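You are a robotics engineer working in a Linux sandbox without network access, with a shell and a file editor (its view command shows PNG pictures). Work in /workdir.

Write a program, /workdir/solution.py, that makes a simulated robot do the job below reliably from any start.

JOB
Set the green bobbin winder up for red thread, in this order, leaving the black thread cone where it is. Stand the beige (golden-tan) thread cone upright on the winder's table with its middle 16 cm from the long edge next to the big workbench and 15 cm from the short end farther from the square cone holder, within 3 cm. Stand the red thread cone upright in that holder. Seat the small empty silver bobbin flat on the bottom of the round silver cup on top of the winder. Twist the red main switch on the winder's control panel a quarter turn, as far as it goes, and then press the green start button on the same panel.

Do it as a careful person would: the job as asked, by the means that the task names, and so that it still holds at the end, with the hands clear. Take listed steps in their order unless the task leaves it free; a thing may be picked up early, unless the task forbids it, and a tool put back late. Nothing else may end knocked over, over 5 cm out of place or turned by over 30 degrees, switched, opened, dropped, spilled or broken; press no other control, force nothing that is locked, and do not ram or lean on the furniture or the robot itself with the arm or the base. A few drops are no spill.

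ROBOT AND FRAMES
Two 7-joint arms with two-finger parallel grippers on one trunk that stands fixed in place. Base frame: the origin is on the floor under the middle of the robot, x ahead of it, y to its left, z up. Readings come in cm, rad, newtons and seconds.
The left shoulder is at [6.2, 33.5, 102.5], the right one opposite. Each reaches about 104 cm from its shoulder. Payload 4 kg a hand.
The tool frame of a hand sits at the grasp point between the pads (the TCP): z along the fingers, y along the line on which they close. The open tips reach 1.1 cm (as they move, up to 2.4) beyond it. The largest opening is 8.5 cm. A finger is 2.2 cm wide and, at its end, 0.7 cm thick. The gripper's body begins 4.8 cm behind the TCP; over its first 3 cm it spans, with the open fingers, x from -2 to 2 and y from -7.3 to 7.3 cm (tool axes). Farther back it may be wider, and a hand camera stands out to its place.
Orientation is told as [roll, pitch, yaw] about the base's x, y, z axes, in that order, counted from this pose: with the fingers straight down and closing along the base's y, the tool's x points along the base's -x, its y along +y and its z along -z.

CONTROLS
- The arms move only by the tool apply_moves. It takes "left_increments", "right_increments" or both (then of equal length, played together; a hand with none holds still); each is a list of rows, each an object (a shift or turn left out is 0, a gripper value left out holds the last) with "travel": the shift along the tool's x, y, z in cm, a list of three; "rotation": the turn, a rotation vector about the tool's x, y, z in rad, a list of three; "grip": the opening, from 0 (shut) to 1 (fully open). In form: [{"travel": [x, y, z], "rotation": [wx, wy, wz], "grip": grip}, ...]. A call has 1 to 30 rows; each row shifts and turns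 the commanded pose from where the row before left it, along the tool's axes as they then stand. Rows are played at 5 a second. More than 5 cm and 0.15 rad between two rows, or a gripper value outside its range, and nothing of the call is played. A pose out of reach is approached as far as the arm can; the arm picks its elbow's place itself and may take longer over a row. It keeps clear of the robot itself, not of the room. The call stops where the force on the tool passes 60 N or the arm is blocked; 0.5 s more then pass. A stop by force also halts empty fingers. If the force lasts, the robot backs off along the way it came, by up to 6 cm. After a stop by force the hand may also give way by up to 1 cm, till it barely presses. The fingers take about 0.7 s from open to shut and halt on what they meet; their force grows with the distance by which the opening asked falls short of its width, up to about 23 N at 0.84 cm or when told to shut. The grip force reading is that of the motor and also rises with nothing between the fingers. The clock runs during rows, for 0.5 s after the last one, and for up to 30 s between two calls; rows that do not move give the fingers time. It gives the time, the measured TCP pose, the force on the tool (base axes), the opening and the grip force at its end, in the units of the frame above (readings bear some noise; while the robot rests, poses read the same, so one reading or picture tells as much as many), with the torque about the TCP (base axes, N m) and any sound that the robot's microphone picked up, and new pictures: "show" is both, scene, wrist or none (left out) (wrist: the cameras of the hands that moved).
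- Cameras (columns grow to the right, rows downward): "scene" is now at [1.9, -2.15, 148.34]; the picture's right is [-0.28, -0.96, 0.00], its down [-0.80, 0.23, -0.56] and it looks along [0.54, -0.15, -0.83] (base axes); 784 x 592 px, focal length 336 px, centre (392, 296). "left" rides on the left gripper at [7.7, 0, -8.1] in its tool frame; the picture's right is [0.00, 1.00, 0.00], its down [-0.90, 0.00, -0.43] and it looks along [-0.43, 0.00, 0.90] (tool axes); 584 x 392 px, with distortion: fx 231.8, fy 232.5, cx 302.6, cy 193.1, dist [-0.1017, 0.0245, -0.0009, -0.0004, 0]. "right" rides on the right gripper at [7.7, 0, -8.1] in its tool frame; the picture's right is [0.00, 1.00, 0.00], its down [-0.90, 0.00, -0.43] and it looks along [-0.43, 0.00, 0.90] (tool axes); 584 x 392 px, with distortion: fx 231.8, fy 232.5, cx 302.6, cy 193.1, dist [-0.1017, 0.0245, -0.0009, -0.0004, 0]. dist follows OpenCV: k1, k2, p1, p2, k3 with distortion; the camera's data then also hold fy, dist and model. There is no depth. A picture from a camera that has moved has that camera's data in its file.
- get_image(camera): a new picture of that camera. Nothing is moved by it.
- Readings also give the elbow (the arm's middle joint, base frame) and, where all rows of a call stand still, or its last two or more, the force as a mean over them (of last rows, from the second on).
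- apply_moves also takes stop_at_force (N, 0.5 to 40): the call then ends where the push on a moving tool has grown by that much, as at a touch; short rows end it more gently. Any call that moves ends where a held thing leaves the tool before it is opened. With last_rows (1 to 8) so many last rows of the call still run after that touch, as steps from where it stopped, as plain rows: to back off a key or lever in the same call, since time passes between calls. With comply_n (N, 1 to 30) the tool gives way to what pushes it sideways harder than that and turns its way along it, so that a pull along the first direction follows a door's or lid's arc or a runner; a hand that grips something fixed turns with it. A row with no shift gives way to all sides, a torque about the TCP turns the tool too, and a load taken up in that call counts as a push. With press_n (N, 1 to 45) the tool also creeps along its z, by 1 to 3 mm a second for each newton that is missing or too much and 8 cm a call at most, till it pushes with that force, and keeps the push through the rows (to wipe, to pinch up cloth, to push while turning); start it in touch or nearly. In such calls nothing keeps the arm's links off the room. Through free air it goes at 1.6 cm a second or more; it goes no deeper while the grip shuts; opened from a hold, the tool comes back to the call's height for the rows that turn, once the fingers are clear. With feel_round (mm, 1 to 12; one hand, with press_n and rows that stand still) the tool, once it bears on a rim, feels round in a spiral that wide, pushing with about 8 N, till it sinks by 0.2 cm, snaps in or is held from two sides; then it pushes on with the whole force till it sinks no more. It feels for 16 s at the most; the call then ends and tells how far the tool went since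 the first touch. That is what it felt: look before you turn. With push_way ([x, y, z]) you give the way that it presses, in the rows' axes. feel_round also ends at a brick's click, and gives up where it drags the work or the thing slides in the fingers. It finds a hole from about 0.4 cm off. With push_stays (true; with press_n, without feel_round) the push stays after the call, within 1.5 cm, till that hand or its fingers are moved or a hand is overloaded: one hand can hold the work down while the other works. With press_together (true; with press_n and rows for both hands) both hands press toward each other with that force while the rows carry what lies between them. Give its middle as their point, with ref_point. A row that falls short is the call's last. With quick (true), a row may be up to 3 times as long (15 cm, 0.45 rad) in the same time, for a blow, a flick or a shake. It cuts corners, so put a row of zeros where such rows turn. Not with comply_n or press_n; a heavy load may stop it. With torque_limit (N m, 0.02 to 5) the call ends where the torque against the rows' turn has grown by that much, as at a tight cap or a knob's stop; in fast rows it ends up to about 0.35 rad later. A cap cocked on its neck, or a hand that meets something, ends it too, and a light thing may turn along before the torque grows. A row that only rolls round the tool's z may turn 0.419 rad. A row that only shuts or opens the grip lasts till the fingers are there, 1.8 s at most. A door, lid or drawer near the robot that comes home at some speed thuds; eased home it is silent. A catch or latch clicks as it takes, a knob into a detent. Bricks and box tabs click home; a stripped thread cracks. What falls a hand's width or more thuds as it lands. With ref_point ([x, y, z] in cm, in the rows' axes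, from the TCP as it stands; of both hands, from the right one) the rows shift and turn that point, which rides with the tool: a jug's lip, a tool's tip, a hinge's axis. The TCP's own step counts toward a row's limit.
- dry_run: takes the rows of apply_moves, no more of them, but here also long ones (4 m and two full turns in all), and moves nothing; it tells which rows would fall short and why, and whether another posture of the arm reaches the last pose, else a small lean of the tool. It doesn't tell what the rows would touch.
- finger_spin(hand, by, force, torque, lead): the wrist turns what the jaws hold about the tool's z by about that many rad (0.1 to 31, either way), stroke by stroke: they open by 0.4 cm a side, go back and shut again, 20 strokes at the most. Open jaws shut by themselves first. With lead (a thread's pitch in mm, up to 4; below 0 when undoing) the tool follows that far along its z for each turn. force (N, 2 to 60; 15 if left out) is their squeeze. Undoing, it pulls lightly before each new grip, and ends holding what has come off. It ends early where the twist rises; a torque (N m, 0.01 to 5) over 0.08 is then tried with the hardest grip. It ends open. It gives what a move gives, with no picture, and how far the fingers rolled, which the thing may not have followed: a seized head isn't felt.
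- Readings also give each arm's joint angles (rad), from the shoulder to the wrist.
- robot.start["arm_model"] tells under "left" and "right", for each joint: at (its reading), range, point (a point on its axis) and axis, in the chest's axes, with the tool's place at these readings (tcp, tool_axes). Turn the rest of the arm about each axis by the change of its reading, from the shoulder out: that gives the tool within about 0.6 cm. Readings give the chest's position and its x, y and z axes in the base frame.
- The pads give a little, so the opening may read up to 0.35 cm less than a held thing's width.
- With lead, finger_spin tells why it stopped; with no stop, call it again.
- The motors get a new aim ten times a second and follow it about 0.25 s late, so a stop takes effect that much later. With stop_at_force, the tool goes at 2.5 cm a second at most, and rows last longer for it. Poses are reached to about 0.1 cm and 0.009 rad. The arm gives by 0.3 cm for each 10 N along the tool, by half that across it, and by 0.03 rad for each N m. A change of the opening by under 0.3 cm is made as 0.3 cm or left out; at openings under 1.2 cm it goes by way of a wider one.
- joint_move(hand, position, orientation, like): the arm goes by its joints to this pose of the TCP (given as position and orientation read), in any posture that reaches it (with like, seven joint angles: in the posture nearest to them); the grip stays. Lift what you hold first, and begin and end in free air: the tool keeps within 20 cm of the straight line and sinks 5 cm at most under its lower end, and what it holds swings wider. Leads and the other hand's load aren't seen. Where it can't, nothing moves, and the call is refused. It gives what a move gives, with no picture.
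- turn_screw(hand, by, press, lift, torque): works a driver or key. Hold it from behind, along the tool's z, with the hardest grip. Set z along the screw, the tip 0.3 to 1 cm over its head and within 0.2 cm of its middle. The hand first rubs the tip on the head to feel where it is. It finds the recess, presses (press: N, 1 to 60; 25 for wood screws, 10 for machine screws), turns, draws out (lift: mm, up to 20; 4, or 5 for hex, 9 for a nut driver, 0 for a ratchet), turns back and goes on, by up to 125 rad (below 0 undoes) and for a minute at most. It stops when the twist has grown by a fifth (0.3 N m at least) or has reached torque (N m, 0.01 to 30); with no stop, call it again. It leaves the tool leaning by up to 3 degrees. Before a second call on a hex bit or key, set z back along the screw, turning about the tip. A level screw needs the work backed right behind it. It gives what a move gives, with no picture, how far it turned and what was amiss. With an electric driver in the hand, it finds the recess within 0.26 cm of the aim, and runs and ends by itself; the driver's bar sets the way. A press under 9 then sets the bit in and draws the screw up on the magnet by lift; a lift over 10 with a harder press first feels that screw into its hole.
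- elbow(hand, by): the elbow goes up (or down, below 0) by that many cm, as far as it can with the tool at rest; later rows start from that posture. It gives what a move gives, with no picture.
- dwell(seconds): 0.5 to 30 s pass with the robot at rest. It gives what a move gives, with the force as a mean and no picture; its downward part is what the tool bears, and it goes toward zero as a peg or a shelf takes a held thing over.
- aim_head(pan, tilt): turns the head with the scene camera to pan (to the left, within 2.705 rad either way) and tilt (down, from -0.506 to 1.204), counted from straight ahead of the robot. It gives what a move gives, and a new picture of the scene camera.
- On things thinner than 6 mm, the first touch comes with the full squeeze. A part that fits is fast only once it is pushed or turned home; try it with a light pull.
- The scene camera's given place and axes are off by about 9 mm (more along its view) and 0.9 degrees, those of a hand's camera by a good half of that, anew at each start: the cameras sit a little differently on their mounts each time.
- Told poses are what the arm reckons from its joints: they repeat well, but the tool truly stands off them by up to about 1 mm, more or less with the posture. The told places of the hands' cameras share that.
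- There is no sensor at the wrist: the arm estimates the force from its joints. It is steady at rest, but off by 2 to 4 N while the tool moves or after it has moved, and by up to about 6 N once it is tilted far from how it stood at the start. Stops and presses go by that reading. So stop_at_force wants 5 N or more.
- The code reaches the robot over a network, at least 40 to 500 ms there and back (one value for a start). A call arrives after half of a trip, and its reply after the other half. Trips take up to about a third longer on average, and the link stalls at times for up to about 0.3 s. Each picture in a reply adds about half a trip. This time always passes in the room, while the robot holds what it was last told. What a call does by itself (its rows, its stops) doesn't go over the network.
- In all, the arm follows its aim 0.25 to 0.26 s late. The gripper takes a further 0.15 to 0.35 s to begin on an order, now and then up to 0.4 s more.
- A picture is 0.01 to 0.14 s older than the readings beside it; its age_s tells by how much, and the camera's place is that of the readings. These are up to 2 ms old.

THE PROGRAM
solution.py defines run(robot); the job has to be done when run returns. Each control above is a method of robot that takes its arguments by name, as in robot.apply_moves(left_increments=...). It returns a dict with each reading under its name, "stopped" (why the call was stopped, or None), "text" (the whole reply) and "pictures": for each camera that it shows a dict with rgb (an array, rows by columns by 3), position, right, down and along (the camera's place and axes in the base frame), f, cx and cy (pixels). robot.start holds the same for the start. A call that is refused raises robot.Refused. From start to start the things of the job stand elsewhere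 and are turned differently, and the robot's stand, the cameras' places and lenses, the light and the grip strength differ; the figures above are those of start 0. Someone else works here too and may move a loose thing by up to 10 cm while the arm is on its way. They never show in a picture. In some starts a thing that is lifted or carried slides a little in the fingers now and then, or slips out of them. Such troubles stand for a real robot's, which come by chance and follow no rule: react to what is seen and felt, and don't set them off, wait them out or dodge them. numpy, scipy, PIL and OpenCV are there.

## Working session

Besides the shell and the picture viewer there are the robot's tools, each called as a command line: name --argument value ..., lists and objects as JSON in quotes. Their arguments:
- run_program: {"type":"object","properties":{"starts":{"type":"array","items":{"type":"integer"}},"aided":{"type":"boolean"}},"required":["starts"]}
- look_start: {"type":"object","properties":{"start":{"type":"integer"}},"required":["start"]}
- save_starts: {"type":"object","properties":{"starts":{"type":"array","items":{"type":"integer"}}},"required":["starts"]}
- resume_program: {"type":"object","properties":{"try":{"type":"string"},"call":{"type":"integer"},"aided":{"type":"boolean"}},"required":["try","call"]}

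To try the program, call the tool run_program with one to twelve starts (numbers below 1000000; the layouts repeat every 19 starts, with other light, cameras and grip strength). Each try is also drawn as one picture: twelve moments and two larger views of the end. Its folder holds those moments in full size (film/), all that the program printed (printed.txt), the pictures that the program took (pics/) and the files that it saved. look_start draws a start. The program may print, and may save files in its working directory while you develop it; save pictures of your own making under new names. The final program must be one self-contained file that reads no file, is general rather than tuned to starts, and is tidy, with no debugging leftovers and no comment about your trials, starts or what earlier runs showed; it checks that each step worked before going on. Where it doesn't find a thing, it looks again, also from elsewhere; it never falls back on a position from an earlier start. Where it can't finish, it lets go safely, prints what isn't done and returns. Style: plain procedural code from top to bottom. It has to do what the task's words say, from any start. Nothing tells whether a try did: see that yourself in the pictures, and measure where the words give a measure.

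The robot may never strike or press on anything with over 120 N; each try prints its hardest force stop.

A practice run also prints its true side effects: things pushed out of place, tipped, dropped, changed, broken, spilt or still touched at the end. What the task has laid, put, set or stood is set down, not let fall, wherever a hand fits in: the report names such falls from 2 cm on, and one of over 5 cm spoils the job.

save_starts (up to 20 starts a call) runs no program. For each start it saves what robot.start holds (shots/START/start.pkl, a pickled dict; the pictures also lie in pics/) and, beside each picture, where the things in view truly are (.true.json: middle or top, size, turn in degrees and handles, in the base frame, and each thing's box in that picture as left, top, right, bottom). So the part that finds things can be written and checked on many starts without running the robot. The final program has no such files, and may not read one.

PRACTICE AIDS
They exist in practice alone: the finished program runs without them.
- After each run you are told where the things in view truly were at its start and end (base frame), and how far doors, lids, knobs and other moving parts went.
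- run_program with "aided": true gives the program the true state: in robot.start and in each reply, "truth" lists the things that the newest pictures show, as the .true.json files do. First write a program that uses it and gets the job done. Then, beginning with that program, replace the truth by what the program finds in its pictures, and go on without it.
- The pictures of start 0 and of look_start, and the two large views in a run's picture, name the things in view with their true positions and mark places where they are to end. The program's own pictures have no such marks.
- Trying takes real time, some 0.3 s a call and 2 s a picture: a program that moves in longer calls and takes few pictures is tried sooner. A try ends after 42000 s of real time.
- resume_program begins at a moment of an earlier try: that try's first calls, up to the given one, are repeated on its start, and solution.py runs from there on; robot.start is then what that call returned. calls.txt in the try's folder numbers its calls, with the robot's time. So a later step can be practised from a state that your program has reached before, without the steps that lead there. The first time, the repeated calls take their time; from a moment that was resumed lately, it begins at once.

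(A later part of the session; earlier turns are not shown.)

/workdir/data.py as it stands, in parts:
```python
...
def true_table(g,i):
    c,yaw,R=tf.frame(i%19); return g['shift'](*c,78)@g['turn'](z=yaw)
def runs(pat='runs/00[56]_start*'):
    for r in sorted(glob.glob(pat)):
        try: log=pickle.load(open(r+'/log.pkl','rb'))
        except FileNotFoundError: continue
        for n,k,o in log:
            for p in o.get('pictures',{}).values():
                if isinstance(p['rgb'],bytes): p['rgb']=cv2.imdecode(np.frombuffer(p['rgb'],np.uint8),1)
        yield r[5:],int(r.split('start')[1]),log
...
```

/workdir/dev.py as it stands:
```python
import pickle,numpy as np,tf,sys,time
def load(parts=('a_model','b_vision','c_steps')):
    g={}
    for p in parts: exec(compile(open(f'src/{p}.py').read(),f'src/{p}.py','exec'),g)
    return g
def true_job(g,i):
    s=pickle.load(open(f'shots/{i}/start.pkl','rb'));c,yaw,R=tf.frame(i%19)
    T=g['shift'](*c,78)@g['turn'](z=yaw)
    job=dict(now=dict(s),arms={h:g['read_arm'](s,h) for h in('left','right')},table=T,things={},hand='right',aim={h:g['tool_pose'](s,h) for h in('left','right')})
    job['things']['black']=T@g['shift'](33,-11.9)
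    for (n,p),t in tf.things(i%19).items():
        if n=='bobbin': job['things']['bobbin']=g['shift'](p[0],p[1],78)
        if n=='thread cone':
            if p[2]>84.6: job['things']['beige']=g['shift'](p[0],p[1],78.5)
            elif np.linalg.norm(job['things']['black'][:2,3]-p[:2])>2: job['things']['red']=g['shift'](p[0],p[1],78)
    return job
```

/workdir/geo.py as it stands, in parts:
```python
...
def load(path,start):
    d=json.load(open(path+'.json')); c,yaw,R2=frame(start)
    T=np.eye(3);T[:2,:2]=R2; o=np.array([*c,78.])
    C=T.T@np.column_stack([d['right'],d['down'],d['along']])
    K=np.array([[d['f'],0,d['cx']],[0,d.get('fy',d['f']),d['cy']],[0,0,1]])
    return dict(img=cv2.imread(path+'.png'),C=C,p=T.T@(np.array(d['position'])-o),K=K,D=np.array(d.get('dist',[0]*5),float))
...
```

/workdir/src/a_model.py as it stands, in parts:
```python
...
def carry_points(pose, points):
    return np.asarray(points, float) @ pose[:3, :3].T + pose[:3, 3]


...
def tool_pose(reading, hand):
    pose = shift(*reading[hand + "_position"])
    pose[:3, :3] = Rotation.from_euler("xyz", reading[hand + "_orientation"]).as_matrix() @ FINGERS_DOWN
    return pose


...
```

run_program --starts '[0,9,18]' --aided true

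```text
start 0: the program ran to its end; ended at 363 s after 201 calls; force stops 0; side effects: none; picture: runs/008_start0/film.png
truly, at the start (base frame, cm): thread cone middle [36.0, 1.3, 84.9], turned 6.0 degrees; winder table top [66.5, -1.3, 78.0], turned -174.0 degrees; thread cone middle [86.5, -9.1, 84.4], turned 67.0 degrees; bobbin winder cone holder top [36.0, 1.3, 78.5], turned 6.0 degrees; bobbin middle [52.7, -20.3, 78.7], turned 79.0 degrees; bobbin winder cup top [71.8, -3.7, 81.6], turned 6.0 degrees; bobbin winder main switch middle [50.8, -11.6, 87.4], turned to -0.0 degrees (shut 0.0, open 90.0); bobbin winder start button middle [60.1, -9.6, 87.5], slid to -0.0 (shut 0.0, open 0.4); bobbin winder drive wheel middle [67.8, 6.9, 86.5], turned to -0.0 degrees (shut 0.0, open 360.0); bobbin winder turning cup middle [71.8, -3.7, 81.5], turned to 0.0 degrees (shut 0.0, open 360.0)
truly, at the end (base frame, cm): thread cone middle [90.8, 7.3, 84.4], turned 141.0 degrees; winder table top [66.5, -1.3, 78.0], turned -174.0 degrees; thread cone middle [36.1, 1.3, 84.9], turned 49.0 degrees; bobbin middle [71.7, -3.7, 82.3], turned 108.0 degrees; bobbin winder cup top [71.8, -3.7, 81.6], turned -44.0 degrees; bobbin winder main switch middle [50.9, -11.6, 87.4], turned to 90.0 degrees (shut 0.0, open 90.0); bobbin winder start button middle [60.1, -9.6, 87.5], slid to -0.0 (shut 0.0, open 0.4); bobbin winder turning cup middle [71.8, -3.7, 81.5], turned to 3189.5 degrees (shut 0.0, open 360.0); bobbin winder drive wheel middle [67.8, 6.9, 86.5], turned to 6936.7 degrees (shut 0.0, open 360.0); lining scraps middle [38.9, 66.1, 92.5], turned 91.0 degrees; bagged pair middle [53.3, 63.7, 104.5], turned 76.0 degrees; thread cone middle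 [100.6, -9.5, 84.4], turned 96.0 degrees
truly, parts that move: bobbin winder main switch turns from 0 (shut) to 90 (open) degrees: -0 at the start, -0 to 90 on the way, 90 at the end; bobbin winder start button slides from 0 (shut) to 4 (open) mm: -0 at the start, -0 to 3.2 on the way, -0 at the end; bobbin winder drive wheel turns from 0 (shut) to 360 (open) degrees: -0 at the start, -0 to 6936.7 on the way, 6936.7 at the end; bobbin winder turning cup turns from 0 (shut) to 360 (open) degrees: 0 at the start, 0 to 3189.5 on the way, 3189.5 at the end
#32 stopped in row 7 (right hand): the held thing left the tool; the comma 
#32 carry beige -> None
#36 confirm beige -> False fit 0.41 seen 1.0
#36 move_thing beige -> False
#44 locate beige -> False
#131 stopped in row 11 (right hand): the held thing left the tool; the comm 
#131 carry bobbin -> None
#135 confirm bobbin -> False fit 0.13 seen 1.0
#135 move_thing bobbin -> False
All done
cpu 115

start 9: the program ran to its end; ended at 546 s after 292 calls; force stops 0; side effects: none; picture: runs/008_start9/film.png
truly, at the start (base frame, cm): thread cone middle [41.9, -6.8, 84.9], turned 0.0 degrees; winder table top [71.9, -12.9, 78.0], turned 180.0 degrees; thread cone middle [94.1, -17.2, 84.4], turned 163.0 degrees; bobbin winder cone holder top [41.9, -6.8, 78.5], turned 0.0 degrees; bobbin middle [81.2, -28.1, 78.7], turned -166.0 degrees; bobbin winder cup top [76.9, -16.0, 81.6], turned 0.0 degrees; bobbin winder main switch middle [55.2, -21.3, 87.4], turned to -0.0 degrees (shut 0.0, open 90.0); bobbin winder start button middle [64.6, -20.5, 87.5], slid to -0.0 (shut 0.0, open 0.4); bobbin winder drive wheel middle [74.2, -5.0, 86.5], turned to -0.0 degrees (shut 0.0, open 360.0)
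truly, at the end (base frame, cm): thread cone middle [97.1, -5.7, 84.4], turned -80.0 degrees; winder table top [71.9, -12.9, 78.0], turned 180.0 degrees; thread cone middle [42.0, -6.8, 84.9], turned 148.0 degrees; bobbin middle [77.0, -16.0, 82.3], turned -177.0 degrees; bobbin winder cup top [76.9, -16.0, 81.6], turned -7.0 degrees; bobbin winder main switch middle [55.2, -21.3, 87.4], turned to 90.0 degrees (shut 0.0, open 90.0); bobbin winder start button middle [64.6, -20.5, 87.5], slid to -0.0 (shut 0.0, open 0.4); bobbin winder turning cup middle [76.9, -16.0, 81.5], turned to 3593.8 degrees (shut 0.0, open 360.0); lining scraps middle [52.5, 57.3, 92.5], turned 84.0 degrees; bobbin winder drive wheel middle [74.2, -5.0, 86.5], turned to 7809.7 degrees (shut 0.0, open 360.0); bagged pair middle [66.5, 53.1, 104.5], turned 69.0 degrees; court shoe middle [56.7, 71.1, 94.1], turned 4.0 degrees; bagged pair middle [71.7, 42.4, 93.4], turned -21.0 degrees; thread cone middle [104.9, -25.1, 84.4], turned 90.0 degrees
truly, parts that move: bobbin winder main switch turns from 0 (shut) to 90 (open) degrees: -0 at the start, -0 to 90 on the way, 90 at the end; bobbin winder start button slides from 0 (shut) to 4 (open) mm: -0 at the start, -0 to 4 on the way, -0 at the end; bobbin winder drive wheel turns from 0 (shut) to 360 (open) degrees: -0 at the start, -0 to 7809.7 on the way, 7809.7 at the end; bobbin winder turning cup turns from 0 (shut) to 360 (open) degrees: 0 at the start, 0 to 3593.8 on the way, 3593.8 at the end
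#32 stopped in row 9 (right hand): the held thing left the tool; the comma 
#32 carry beige -> None
#36 confirm beige -> False fit 0.10 seen 1.0
#36 move_thing beige -> False
#68 move_thing beige -> False
#88 move_thing beige -> False
#108 move_thing beige -> False
#128 move_thing beige -> False
#148 move_thing beige -> False
#168 move_thing beige -> False
All done
cpu 193

start 18: the program ran to its end; ended at 329 s after 182 calls; force stops 0; side effects: none; picture: runs/008_start18/film.png
truly, at the start (base frame, cm): thread cone middle [31.9, 3.6, 84.9], turned 2.0 degrees; winder table top [62.1, -1.2, 78.0], turned -178.0 degrees; thread cone middle [84.0, -7.7, 84.4], turned -167.0 degrees; bobbin winder cone holder top [31.9, 3.6, 78.5], turned 2.0 degrees; bobbin middle [47.8, -14.3, 78.7], turned -26.0 degrees; bobbin winder cup top [67.2, -4.0, 81.6], turned 2.0 degrees; bobbin winder main switch middle [45.8, -10.3, 87.4], turned to -0.0 degrees (shut 0.0, open 90.0); bobbin winder start button middle [55.1, -9.0, 87.5], slid to -0.0 (shut 0.0, open 0.4); bobbin winder drive wheel middle [64.1, 6.9, 86.5], turned to -0.0 degrees (shut 0.0, open 360.0); bobbin winder turning cup middle [67.2, -4.0, 81.5], turned to 0.0 degrees (shut 0.0, open 360.0); bagged pair middle [59.4, 54.1, 93.4], turned -18.0 degrees
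truly, at the end (base frame, cm): thread cone middle [86.8, 5.7, 84.4], turned 32.0 degrees; winder table top [62.1, -1.2, 78.0], turned -178.0 degrees; thread cone middle [31.9, 3.5, 84.9], turned -168.0 degrees; bobbin middle [67.2, -3.9, 82.3], turned -141.0 degrees; bobbin winder cup top [67.2, -4.0, 81.6], turned -112.0 degrees; bobbin winder main switch middle [45.8, -10.3, 87.4], turned to 90.0 degrees (shut 0.0, open 90.0); bobbin winder start button middle [55.1, -9.0, 87.5], slid to -0.0 (shut 0.0, open 0.4); bobbin winder turning cup middle [67.2, -4.0, 81.5], turned to 3846.0 degrees (shut 0.0, open 360.0); lining scraps middle [39.5, 68.1, 92.5], turned 87.0 degrees; bobbin winder drive wheel middle [64.1, 6.9, 86.5], turned to 8481.6 degrees (shut 0.0, open 360.0); court shoe middle [43.1, 82.1, 94.1], turned 7.0 degrees; bagged pair middle [53.7, 64.6, 104.5], turned 72.0 degrees; bagged pair middle [59.4, 54.1, 93.4], turned -18.0 degrees; thread cone middle [95.6, -11.8, 84.4], turned 92.0 degrees
truly, parts that move: bobbin winder main switch turns from 0 (shut) to 90 (open) degrees: -0 at the start, -0 to 90 on the way, 90 at the end; bobbin winder start button slides from 0 (shut) to 4 (open) mm: -0 at the start, -0 to 3.8 on the way, -0 at the end; bobbin winder drive wheel turns from 0 (shut) to 360 (open) degrees: -0 at the start, -0 to 8481.6 on the way, 8481.6 at the end; bobbin winder turning cup turns from 0 (shut) to 360 (open) degrees: 0 at the start, 0 to 3846 on the way, 3846 at the end
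#68 stopped in row 4 (right hand): the held thing left the tool; the comma 
#68 carry red -> None
#71 move_thing red -> False
#100 move_thing red -> False
All done
cpu 97
```

```bash
cd /workdir; sp(){ awk -v a="#$2" -v b="#$3" '$1==a{p=1} $1==b{p=0} p' runs/$1/spy.txt | grep -v image | cut -c1-150; }; sp 008_start9 50 89; echo; sp 008_start18 92 101; echo; sp 008_start0 30 60 | grep -v joint;  sp 008_start0 130 150 | grep -v joint
```

```text
   locate black -> False at [ 33.3 -11.5   6.4] up1 err 13.30
   confirm beige -> True fit 0.97 seen 1.0 at [-29.9  -7.4   6.4] up1 err 0.09
#53 apply r1 t100.9 [41.98, -25.16, 96.39] F[0.9, 0.1, -1.6] w8.51 g0.1  
#54 apply r3 t102.1 [42.0, -22.68, 91.19] F[-1.5, -0.9, -1.3] w8.51 g0.1  
   confirm beige -> True fit 0.98 seen 1.0 at [-29.9  -7.5   6.4] up1 err 0.11
#56 apply r15 t106.4 [41.96, -20.29, 86.07] F[0.0, -0.5, -1.4] w8.51 g0.1  
#57 apply r2 t108.4 [41.96, -20.33, 86.09] F[0.4, -0.7, 1.2] w5.85 g42.4  
#58 apply r3 t109.6 [41.91, -20.28, 89.04] F[-0.3, 0.0, -4.4] w5.85 g42.7  
#59 apply r3 t111.7 [41.89, -20.16, 93.03] F[-0.4, 2.8, -5.0] w5.85 g42.5  
   locate black -> False at [ 33.3 -11.5   6.4] up1 err 13.30
#62 apply r1 t115.1 [41.94, -20.41, 93.0] F[0.4, 2.1, -3.1] w5.85 g42.7  
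   locate black -> False at [ 33.3 -11.5   6.4] up1 err 13.30
   carry beige -> ..
#65 apply r30 t124.6 [41.96, -20.4, 86.08] F[0.0, 0.8, -2.0] w5.85 g42.5 stopped in row 30 (right hand): the force on the tool changed by as much as w
#66 apply r2 t126.2 [41.96, -20.4, 86.08] F[0.2, 0.9, -2.0] w8.51 g0.1  
#67 apply r6 t128.1 [42.03, -25.43, 96.47] F[-0.3, 0.2, -2.3] w8.51 g0.0  
   confirm beige -> True fit 0.95 seen 1.0 at [-29.9  -7.5   6.4] up1 err 0.14
   move_thing beige -> False
#69 joint r t130.5 [41.99, -25.25, 96.43] F[-0.9, -0.1, -1.3] w8.51 g0.1  
   locate black -> False at [ 33.3 -11.4   6.4] up1 err 13.30
   confirm beige -> True fit 0.95 seen 1.0 at [-29.9  -7.5   6.4] up1 err 0.14
#73 apply r1 t134.5 [41.99, -25.26, 96.43] F[-0.7, 0.0, -1.3] w8.51 g0.1  
#74 apply r3 t135.9 [41.95, -22.71, 91.23] F[-0.5, 0.2, -1.2] w8.51 g0.1  
   confirm beige -> True fit 0.98 seen 1.0 at [-29.9  -7.6   6.4] up1 err 0.12
#76 apply r15 t140.3 [41.98, -20.46, 85.89] F[-3.1, 0.2, -0.9] w8.51 g0.0  
#77 apply r2 t142.4 [41.95, -20.49, 85.92] F[-2.8, 0.1, -0.4] w5.88 g43.1  
#78 apply r3 t143.6 [41.99, -20.43, 88.95] F[0.9, 0.9, -1.7] w5.88 g42.9  
#79 apply r3 t145.5 [42.0, -20.38, 92.88] F[0.2, -0.4, -2.1] w5.88 g42.9  
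   locate black -> False at [ 33.3 -11.5   6.4] up1 err 13.30
#82 apply r1 t148.9 [41.98, -20.26, 92.93] F[0.4, -0.9, -3.0] w5.88 g42.8  
   locate black -> False at [ 33.3 -11.5   6.4] up1 err 13.30
   carry beige -> ..
#85 apply r30 t158.6 [42.05, -20.27, 85.92] F[0.0, -0.2, -0.5] w5.88 g43.1 stopped in row 30 (right hand): the force on the tool changed by as much as
#86 apply r2 t160.2 [42.05, -20.28, 85.92] F[0.0, 0.0, -1.3] w8.51 g0.0  
#87 apply r6 t162.0 [41.91, -25.27, 96.5] F[0.4, 0.6, -2.5] w8.51 g0.0  
   confirm beige -> True fit 0.96 seen 1.0 at [-29.8  -7.3   6.4] up1 err 0.15
   move_thing beige -> False

#94 apply r9 t168.6 [31.91, 3.54, 93.01] F[0.0, -0.1, -0.1] w5.2 g24.0  
   carry red -> ..
#97 apply r30 t175.3 [31.96, 3.52, 89.57] F[-3.2, -1.2, 2.8] w5.2 g23.6 stopped in row 16 (right hand): the force on the tool changed by as much as wa
#98 apply r2 t176.9 [31.96, 3.53, 89.58] F[-3.2, -1.1, 3.2] w8.52 g0.0  
#99 apply r7 t179.1 [28.19, 5.44, 100.84] F[0.0, -0.3, 2.9] w8.52 g0.1  
   confirm red -> True fit 0.93 seen 1.0 at [-29.2   5.5   6.9] up1 err 0.10
   move_thing red -> False

   locate black -> False at [ 32.9 -11.6   6.4] up1 err 14.09
#32 apply r9 t58.8 [37.4, -10.58, 92.99] F[2.3, 3.1, 0.9] w4.0 g1.5 stopped in row 7 (right hand): the held thing left the tool; the commanded pose is
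   carry beige -> None
#33 apply r2 t61.0 [37.41, -10.58, 93.01] F[2.5, 2.8, 0.7] w8.53 g0.1  
#34 apply r6 t62.7 [37.23, -15.54, 103.42] F[1.5, 3.2, -0.1] w8.53 g0.0  
   confirm beige -> False fit 0.41 seen 1.0
   move_thing beige -> False
   view_from  -> True
   view_from  -> True
   view_from  -> True
   locate beige -> False
   view_from  -> True
   locate beige -> True at [-30.8 -11.5   3.5] up0 err 0.96
   locate black -> False at [ 32.9 -11.7   6.4] up1 err 14.09
   confirm beige -> True fit 0.89 seen 1.0 at [-31.3 -11.7   3.5] up0 err 0.79
#54 apply r1 t98.8 [37.97, -20.3, 94.22] F[1.1, 1.5, -1.2] w8.53 g0.1  
#55 apply r3 t99.9 [37.36, -18.88, 87.68] F[1.6, 0.9, 1.6] w8.53 g0.1  
   confirm beige -> True fit 0.83 seen 1.0 at [-31.3 -11.9   3.5] up0 err 0.86
#57 apply r15 t104.4 [36.87, -17.8, 81.98] F[0.7, 2.0, 0.7] w8.53 g0.0  
#58 apply r2 t106.5 [36.88, -17.8, 82.01] F[0.7, 1.9, 0.2] w5.77 g22.4  
#59 apply r3 t107.6 [36.89, -17.82, 84.96] F[0.0, 0.2, -1.5] w5.77 g22.8  
#131 apply r11 t242.9 [70.57, -12.29, 86.19] F[0.9, 0.0, 0.0] w0.0 g13.7 stopped in row 11 (right hand): the held thing left the tool; the commanded p
   carry bobbin -> None
#132 apply r2 t244.4 [70.56, -12.3, 86.19] F[0.8, -0.2, 0.0] w4.55 g0.1  
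#133 apply r6 t246.3 [69.4, -13.84, 97.01] F[0.7, -0.3, 0.1] w4.55 g0.1  
   confirm bobbin -> False fit 0.13 seen 1.0
   move_thing bobbin -> False
#136 apply r1 t250.0 [69.19, -13.91, 98.01] F[0.6, 0.5, -1.4] w4.55 g0.0  
   view_from  -> True
   view_from  -> True
   view_from  -> True
   locate bobbin -> True at [ -1.5 -12.6   0.7] up1 err 0.03
```

```bash
cd /workdir; cat > sp.sh <<'E'
#!/bin/bash
awk -v a="#$2" -v b="#$3" '$1==a{p=1} $1==b{p=0} p' /workdir/runs/$1/spy.txt | grep -v "image\|locate black -> False\|view_from" | cut -c1-140
E
chmod +x sp.sh; ./sp.sh 008_start18 64 95 | grep -v confirm; cat > tr.py <<'E'
from data import *
g=load(['a_model']);globals().update(g)
for r,i,log in runs('runs/'+sys.argv[1]):
    Ti=np.linalg.inv(true_table(g,i));a,b=map(int,sys.argv[2:4]);last=None
    for k,(n,kw,o) in enumerate(log):
        if n!='get_image': now=o;continue
        if a<=k<=b and kw['camera']!='scene':
            P=tool_pose(now,kw['camera']);c=[t for t in o['truth'] if t['name']==(sys.argv[4] if len(sys.argv)>4 else 'thread cone')]
            if c:
                t=min(c,key=lambda t:np.linalg.norm(t['centre']-P[:3,3]));print(k,'tcp',carry_points(Ti,P[:3,3]).round(1),'thing',carry_points(Ti,t['centre']).round(1),'tilt',t['tilt'],'in tool',carry_points(np.linalg.inv(P),t['centre']).round(1))
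E
python3 tr.py 008_start18 64 100; python3 tr.py 008_start0 28 37;  python3 tr.py 008_start0 56 80
```

```text
#64 apply r3 t114.3 [83.94, -7.7, 88.96] F[-1.8, -2.7, 0.5] w5.76 g25.1  
#65 apply r3 t116.2 [84.0, -7.71, 92.98] F[0.0, -2.2, -1.1] w5.76 g24.7  
#68 apply r4 t120.6 [77.46, -11.74, 92.94] F[-0.7, -1.2, 2.5] w0.0 g18.4 stopped in row 4 (right hand): the held thing left the tool; the co
   carry red -> None
#69 apply r2 t122.6 [77.47, -11.76, 92.89] F[-1.3, -1.0, 3.1] w8.52 g0.0  
#70 apply r7 t124.6 [73.65, -9.76, 104.2] F[1.2, -1.1, 2.1] w8.52 g0.2  
   move_thing red -> False
#72 joint r t128.3 [76.67, -8.23, 97.18] F[-1.8, -2.2, 2.4] w8.52 g0.0  
#76 apply r1 t132.6 [76.56, -8.25, 97.26] F[-1.4, -1.9, 2.1] w8.52 g0.0  
#77 apply r3 t133.8 [78.62, -9.23, 91.47] F[0.2, -0.3, 3.4] w8.52 g0.0  
#79 apply r15 t138.5 [80.41, -10.24, 85.96] F[0.0, -0.1, 2.1] w8.52 g0.0  
#80 apply r2 t140.6 [80.36, -10.13, 85.97] F[0.1, -0.3, 0.8] w5.76 g24.9  
#81 apply r3 t143.0 [80.4, -10.08, 89.05] F[-4.1, -2.3, 6.2] w5.2 g24.1  
#82 apply r3 t145.5 [80.44, -9.92, 93.01] F[-1.8, -1.0, -0.1] w5.2 g24.6  
#85 apply r16 t152.7 [50.87, -18.78, 92.87] F[0.3, -1.4, 1.3] w5.2 g23.9  
#88 apply r5 t157.3 [41.81, -19.11, 92.97] F[1.2, 0.3, -1.5] w5.2 g23.7  
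#91 apply r6 t162.8 [32.65, -13.51, 93.02] F[-1.6, -2.0, -1.8] w5.2 g24.2  
#94 apply r9 t168.6 [31.91, 3.54, 93.01] F[0.0, -0.1, -0.1] w5.2 g24.0  
66 tcp [21.6 -7.2 15. ] thing [21.6 -7.3 13.4] tilt 0 in tool [-1.1  0.1  1.1]
71 tcp [11.2 -8.9 26.2] thing [17.9 -9.6  6.4] tilt 0 in tool [-9.7 -2.7 18.4]
73 tcp [14.3 -7.5 19.2] thing [17.9 -9.6  6.4] tilt 0 in tool [-6.1  0.1 12. ]
75 tcp [14.3 -7.5 19.2] thing [17.9 -9.6  6.4] tilt 0 in tool [-6.1  0.1 12. ]
78 tcp [16.2 -8.5 13.5] thing [17.9 -9.6  6.4] tilt 0 in tool [-3.6  0.1  6.4]
83 tcp [18.  -9.3 15. ] thing [18.7 -9.7 10.4] tilt 0 in tool [-2.7 -0.   3.9]
86 tcp [-11.9 -17.1  14.9] thing [-11.2 -17.5  10.3] tilt 0 in tool [-2.6  0.   3.8]
89 tcp [-21.  -17.1  15. ] thing [-20.2 -17.5  10.3] tilt 0 in tool [-2.7 -0.   3.9]
92 tcp [-29.9 -11.1  15. ] thing [-29.2 -11.5  10.4] tilt 0 in tool [-2.7  0.   3.9]
95 tcp [-30.    5.9  15. ] thing [-29.2   5.5  10.3] tilt 0 in tool [-2.7  0.   4. ]
100 tcp [-33.7   8.   22.8] thing [-29.2   5.5   6.9] tilt 0 in tool [-7.7  0.  14.9]
30 tcp [-30.    5.9  15.1] thing [-30.    6.   13.4] tilt 0 in tool [-1.3 -0.   1.1]
35 tcp [-30.7 -10.9  25.4] thing [-31.4 -11.5   2.8] tilt 95 in tool [-19.   -0.6  12.3]
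36 tcp [-30.7 -10.9  25.4] thing [-31.4 -11.5   2.8] tilt 95 in tool [-19.   -0.6  12.3]
56 tcp [-30.9 -14.2   9.7] thing [-31.4 -11.5   2.8] tilt 95 in tool [ 0.8 -0.6  7.4]
61 tcp [-31.4 -13.2  17.5] thing [-31.5 -11.6  16.3] tilt 95 in tool [-0.9  0.1  1.9]
64 tcp [-23.7 -18.5  17.4] thing [-23.8 -17.1  16. ] tilt 89 in tool [-0.8  0.1  1.8]
67 tcp [-11.5 -18.3  17.5] thing [-11.6 -17.1  15.9] tilt 75 in tool [-0.9 -0.   1.8]
70 tcp [  6.4 -13.9  17.5] thing [  6.6 -13.1  15.6] tilt 49 in tool [-0.9  0.   1.8]
73 tcp [12.1 -1.6 17.5] thing [12.7 -0.9 15.5] tilt 29 in tool [-1.  -0.   1.9]
76 tcp [24.7  5.6 17.4] thing [25.7  6.3 15.7] tilt 6 in tool [-0.9 -0.   1.9]
```

```bash
cd /workdir && ls && cat build.sh && wc -l src/*
```

```text
H.pkl
build.sh
c1.py
data.py
dev.py
dump.py
geo.py
k1.py
m1.py
m2.py
m3.py
m4.py
m5.py
o1
o2
pics
runs
shots
show.py
solution.py
sp.sh
src
start0
t1.py
t2.py
tf.py
tr.py
v
v1.py
v2.py
v3.py
v4.py
v5.py
v6.py
v7.py
v8.py
#!/bin/sh
# ./build.sh [extra parts]  e.g. ./build.sh src/z_dev.py
cd /workdir; cat src/a_model.py src/b_vision.py src/c_steps.py "$@" > solution.py; python3 -c "compile(open('solution.py').read(),'s','exec')"; wc -l solution.py
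  432 src/a_model.py
   53 src/b_truth.py
  410 src/b_vision.py
  416 src/c_steps.py
   23 src/x1.py
   10 src/x2.py
   50 src/x_base.py
   42 src/z_dev.py
 1436 total
```

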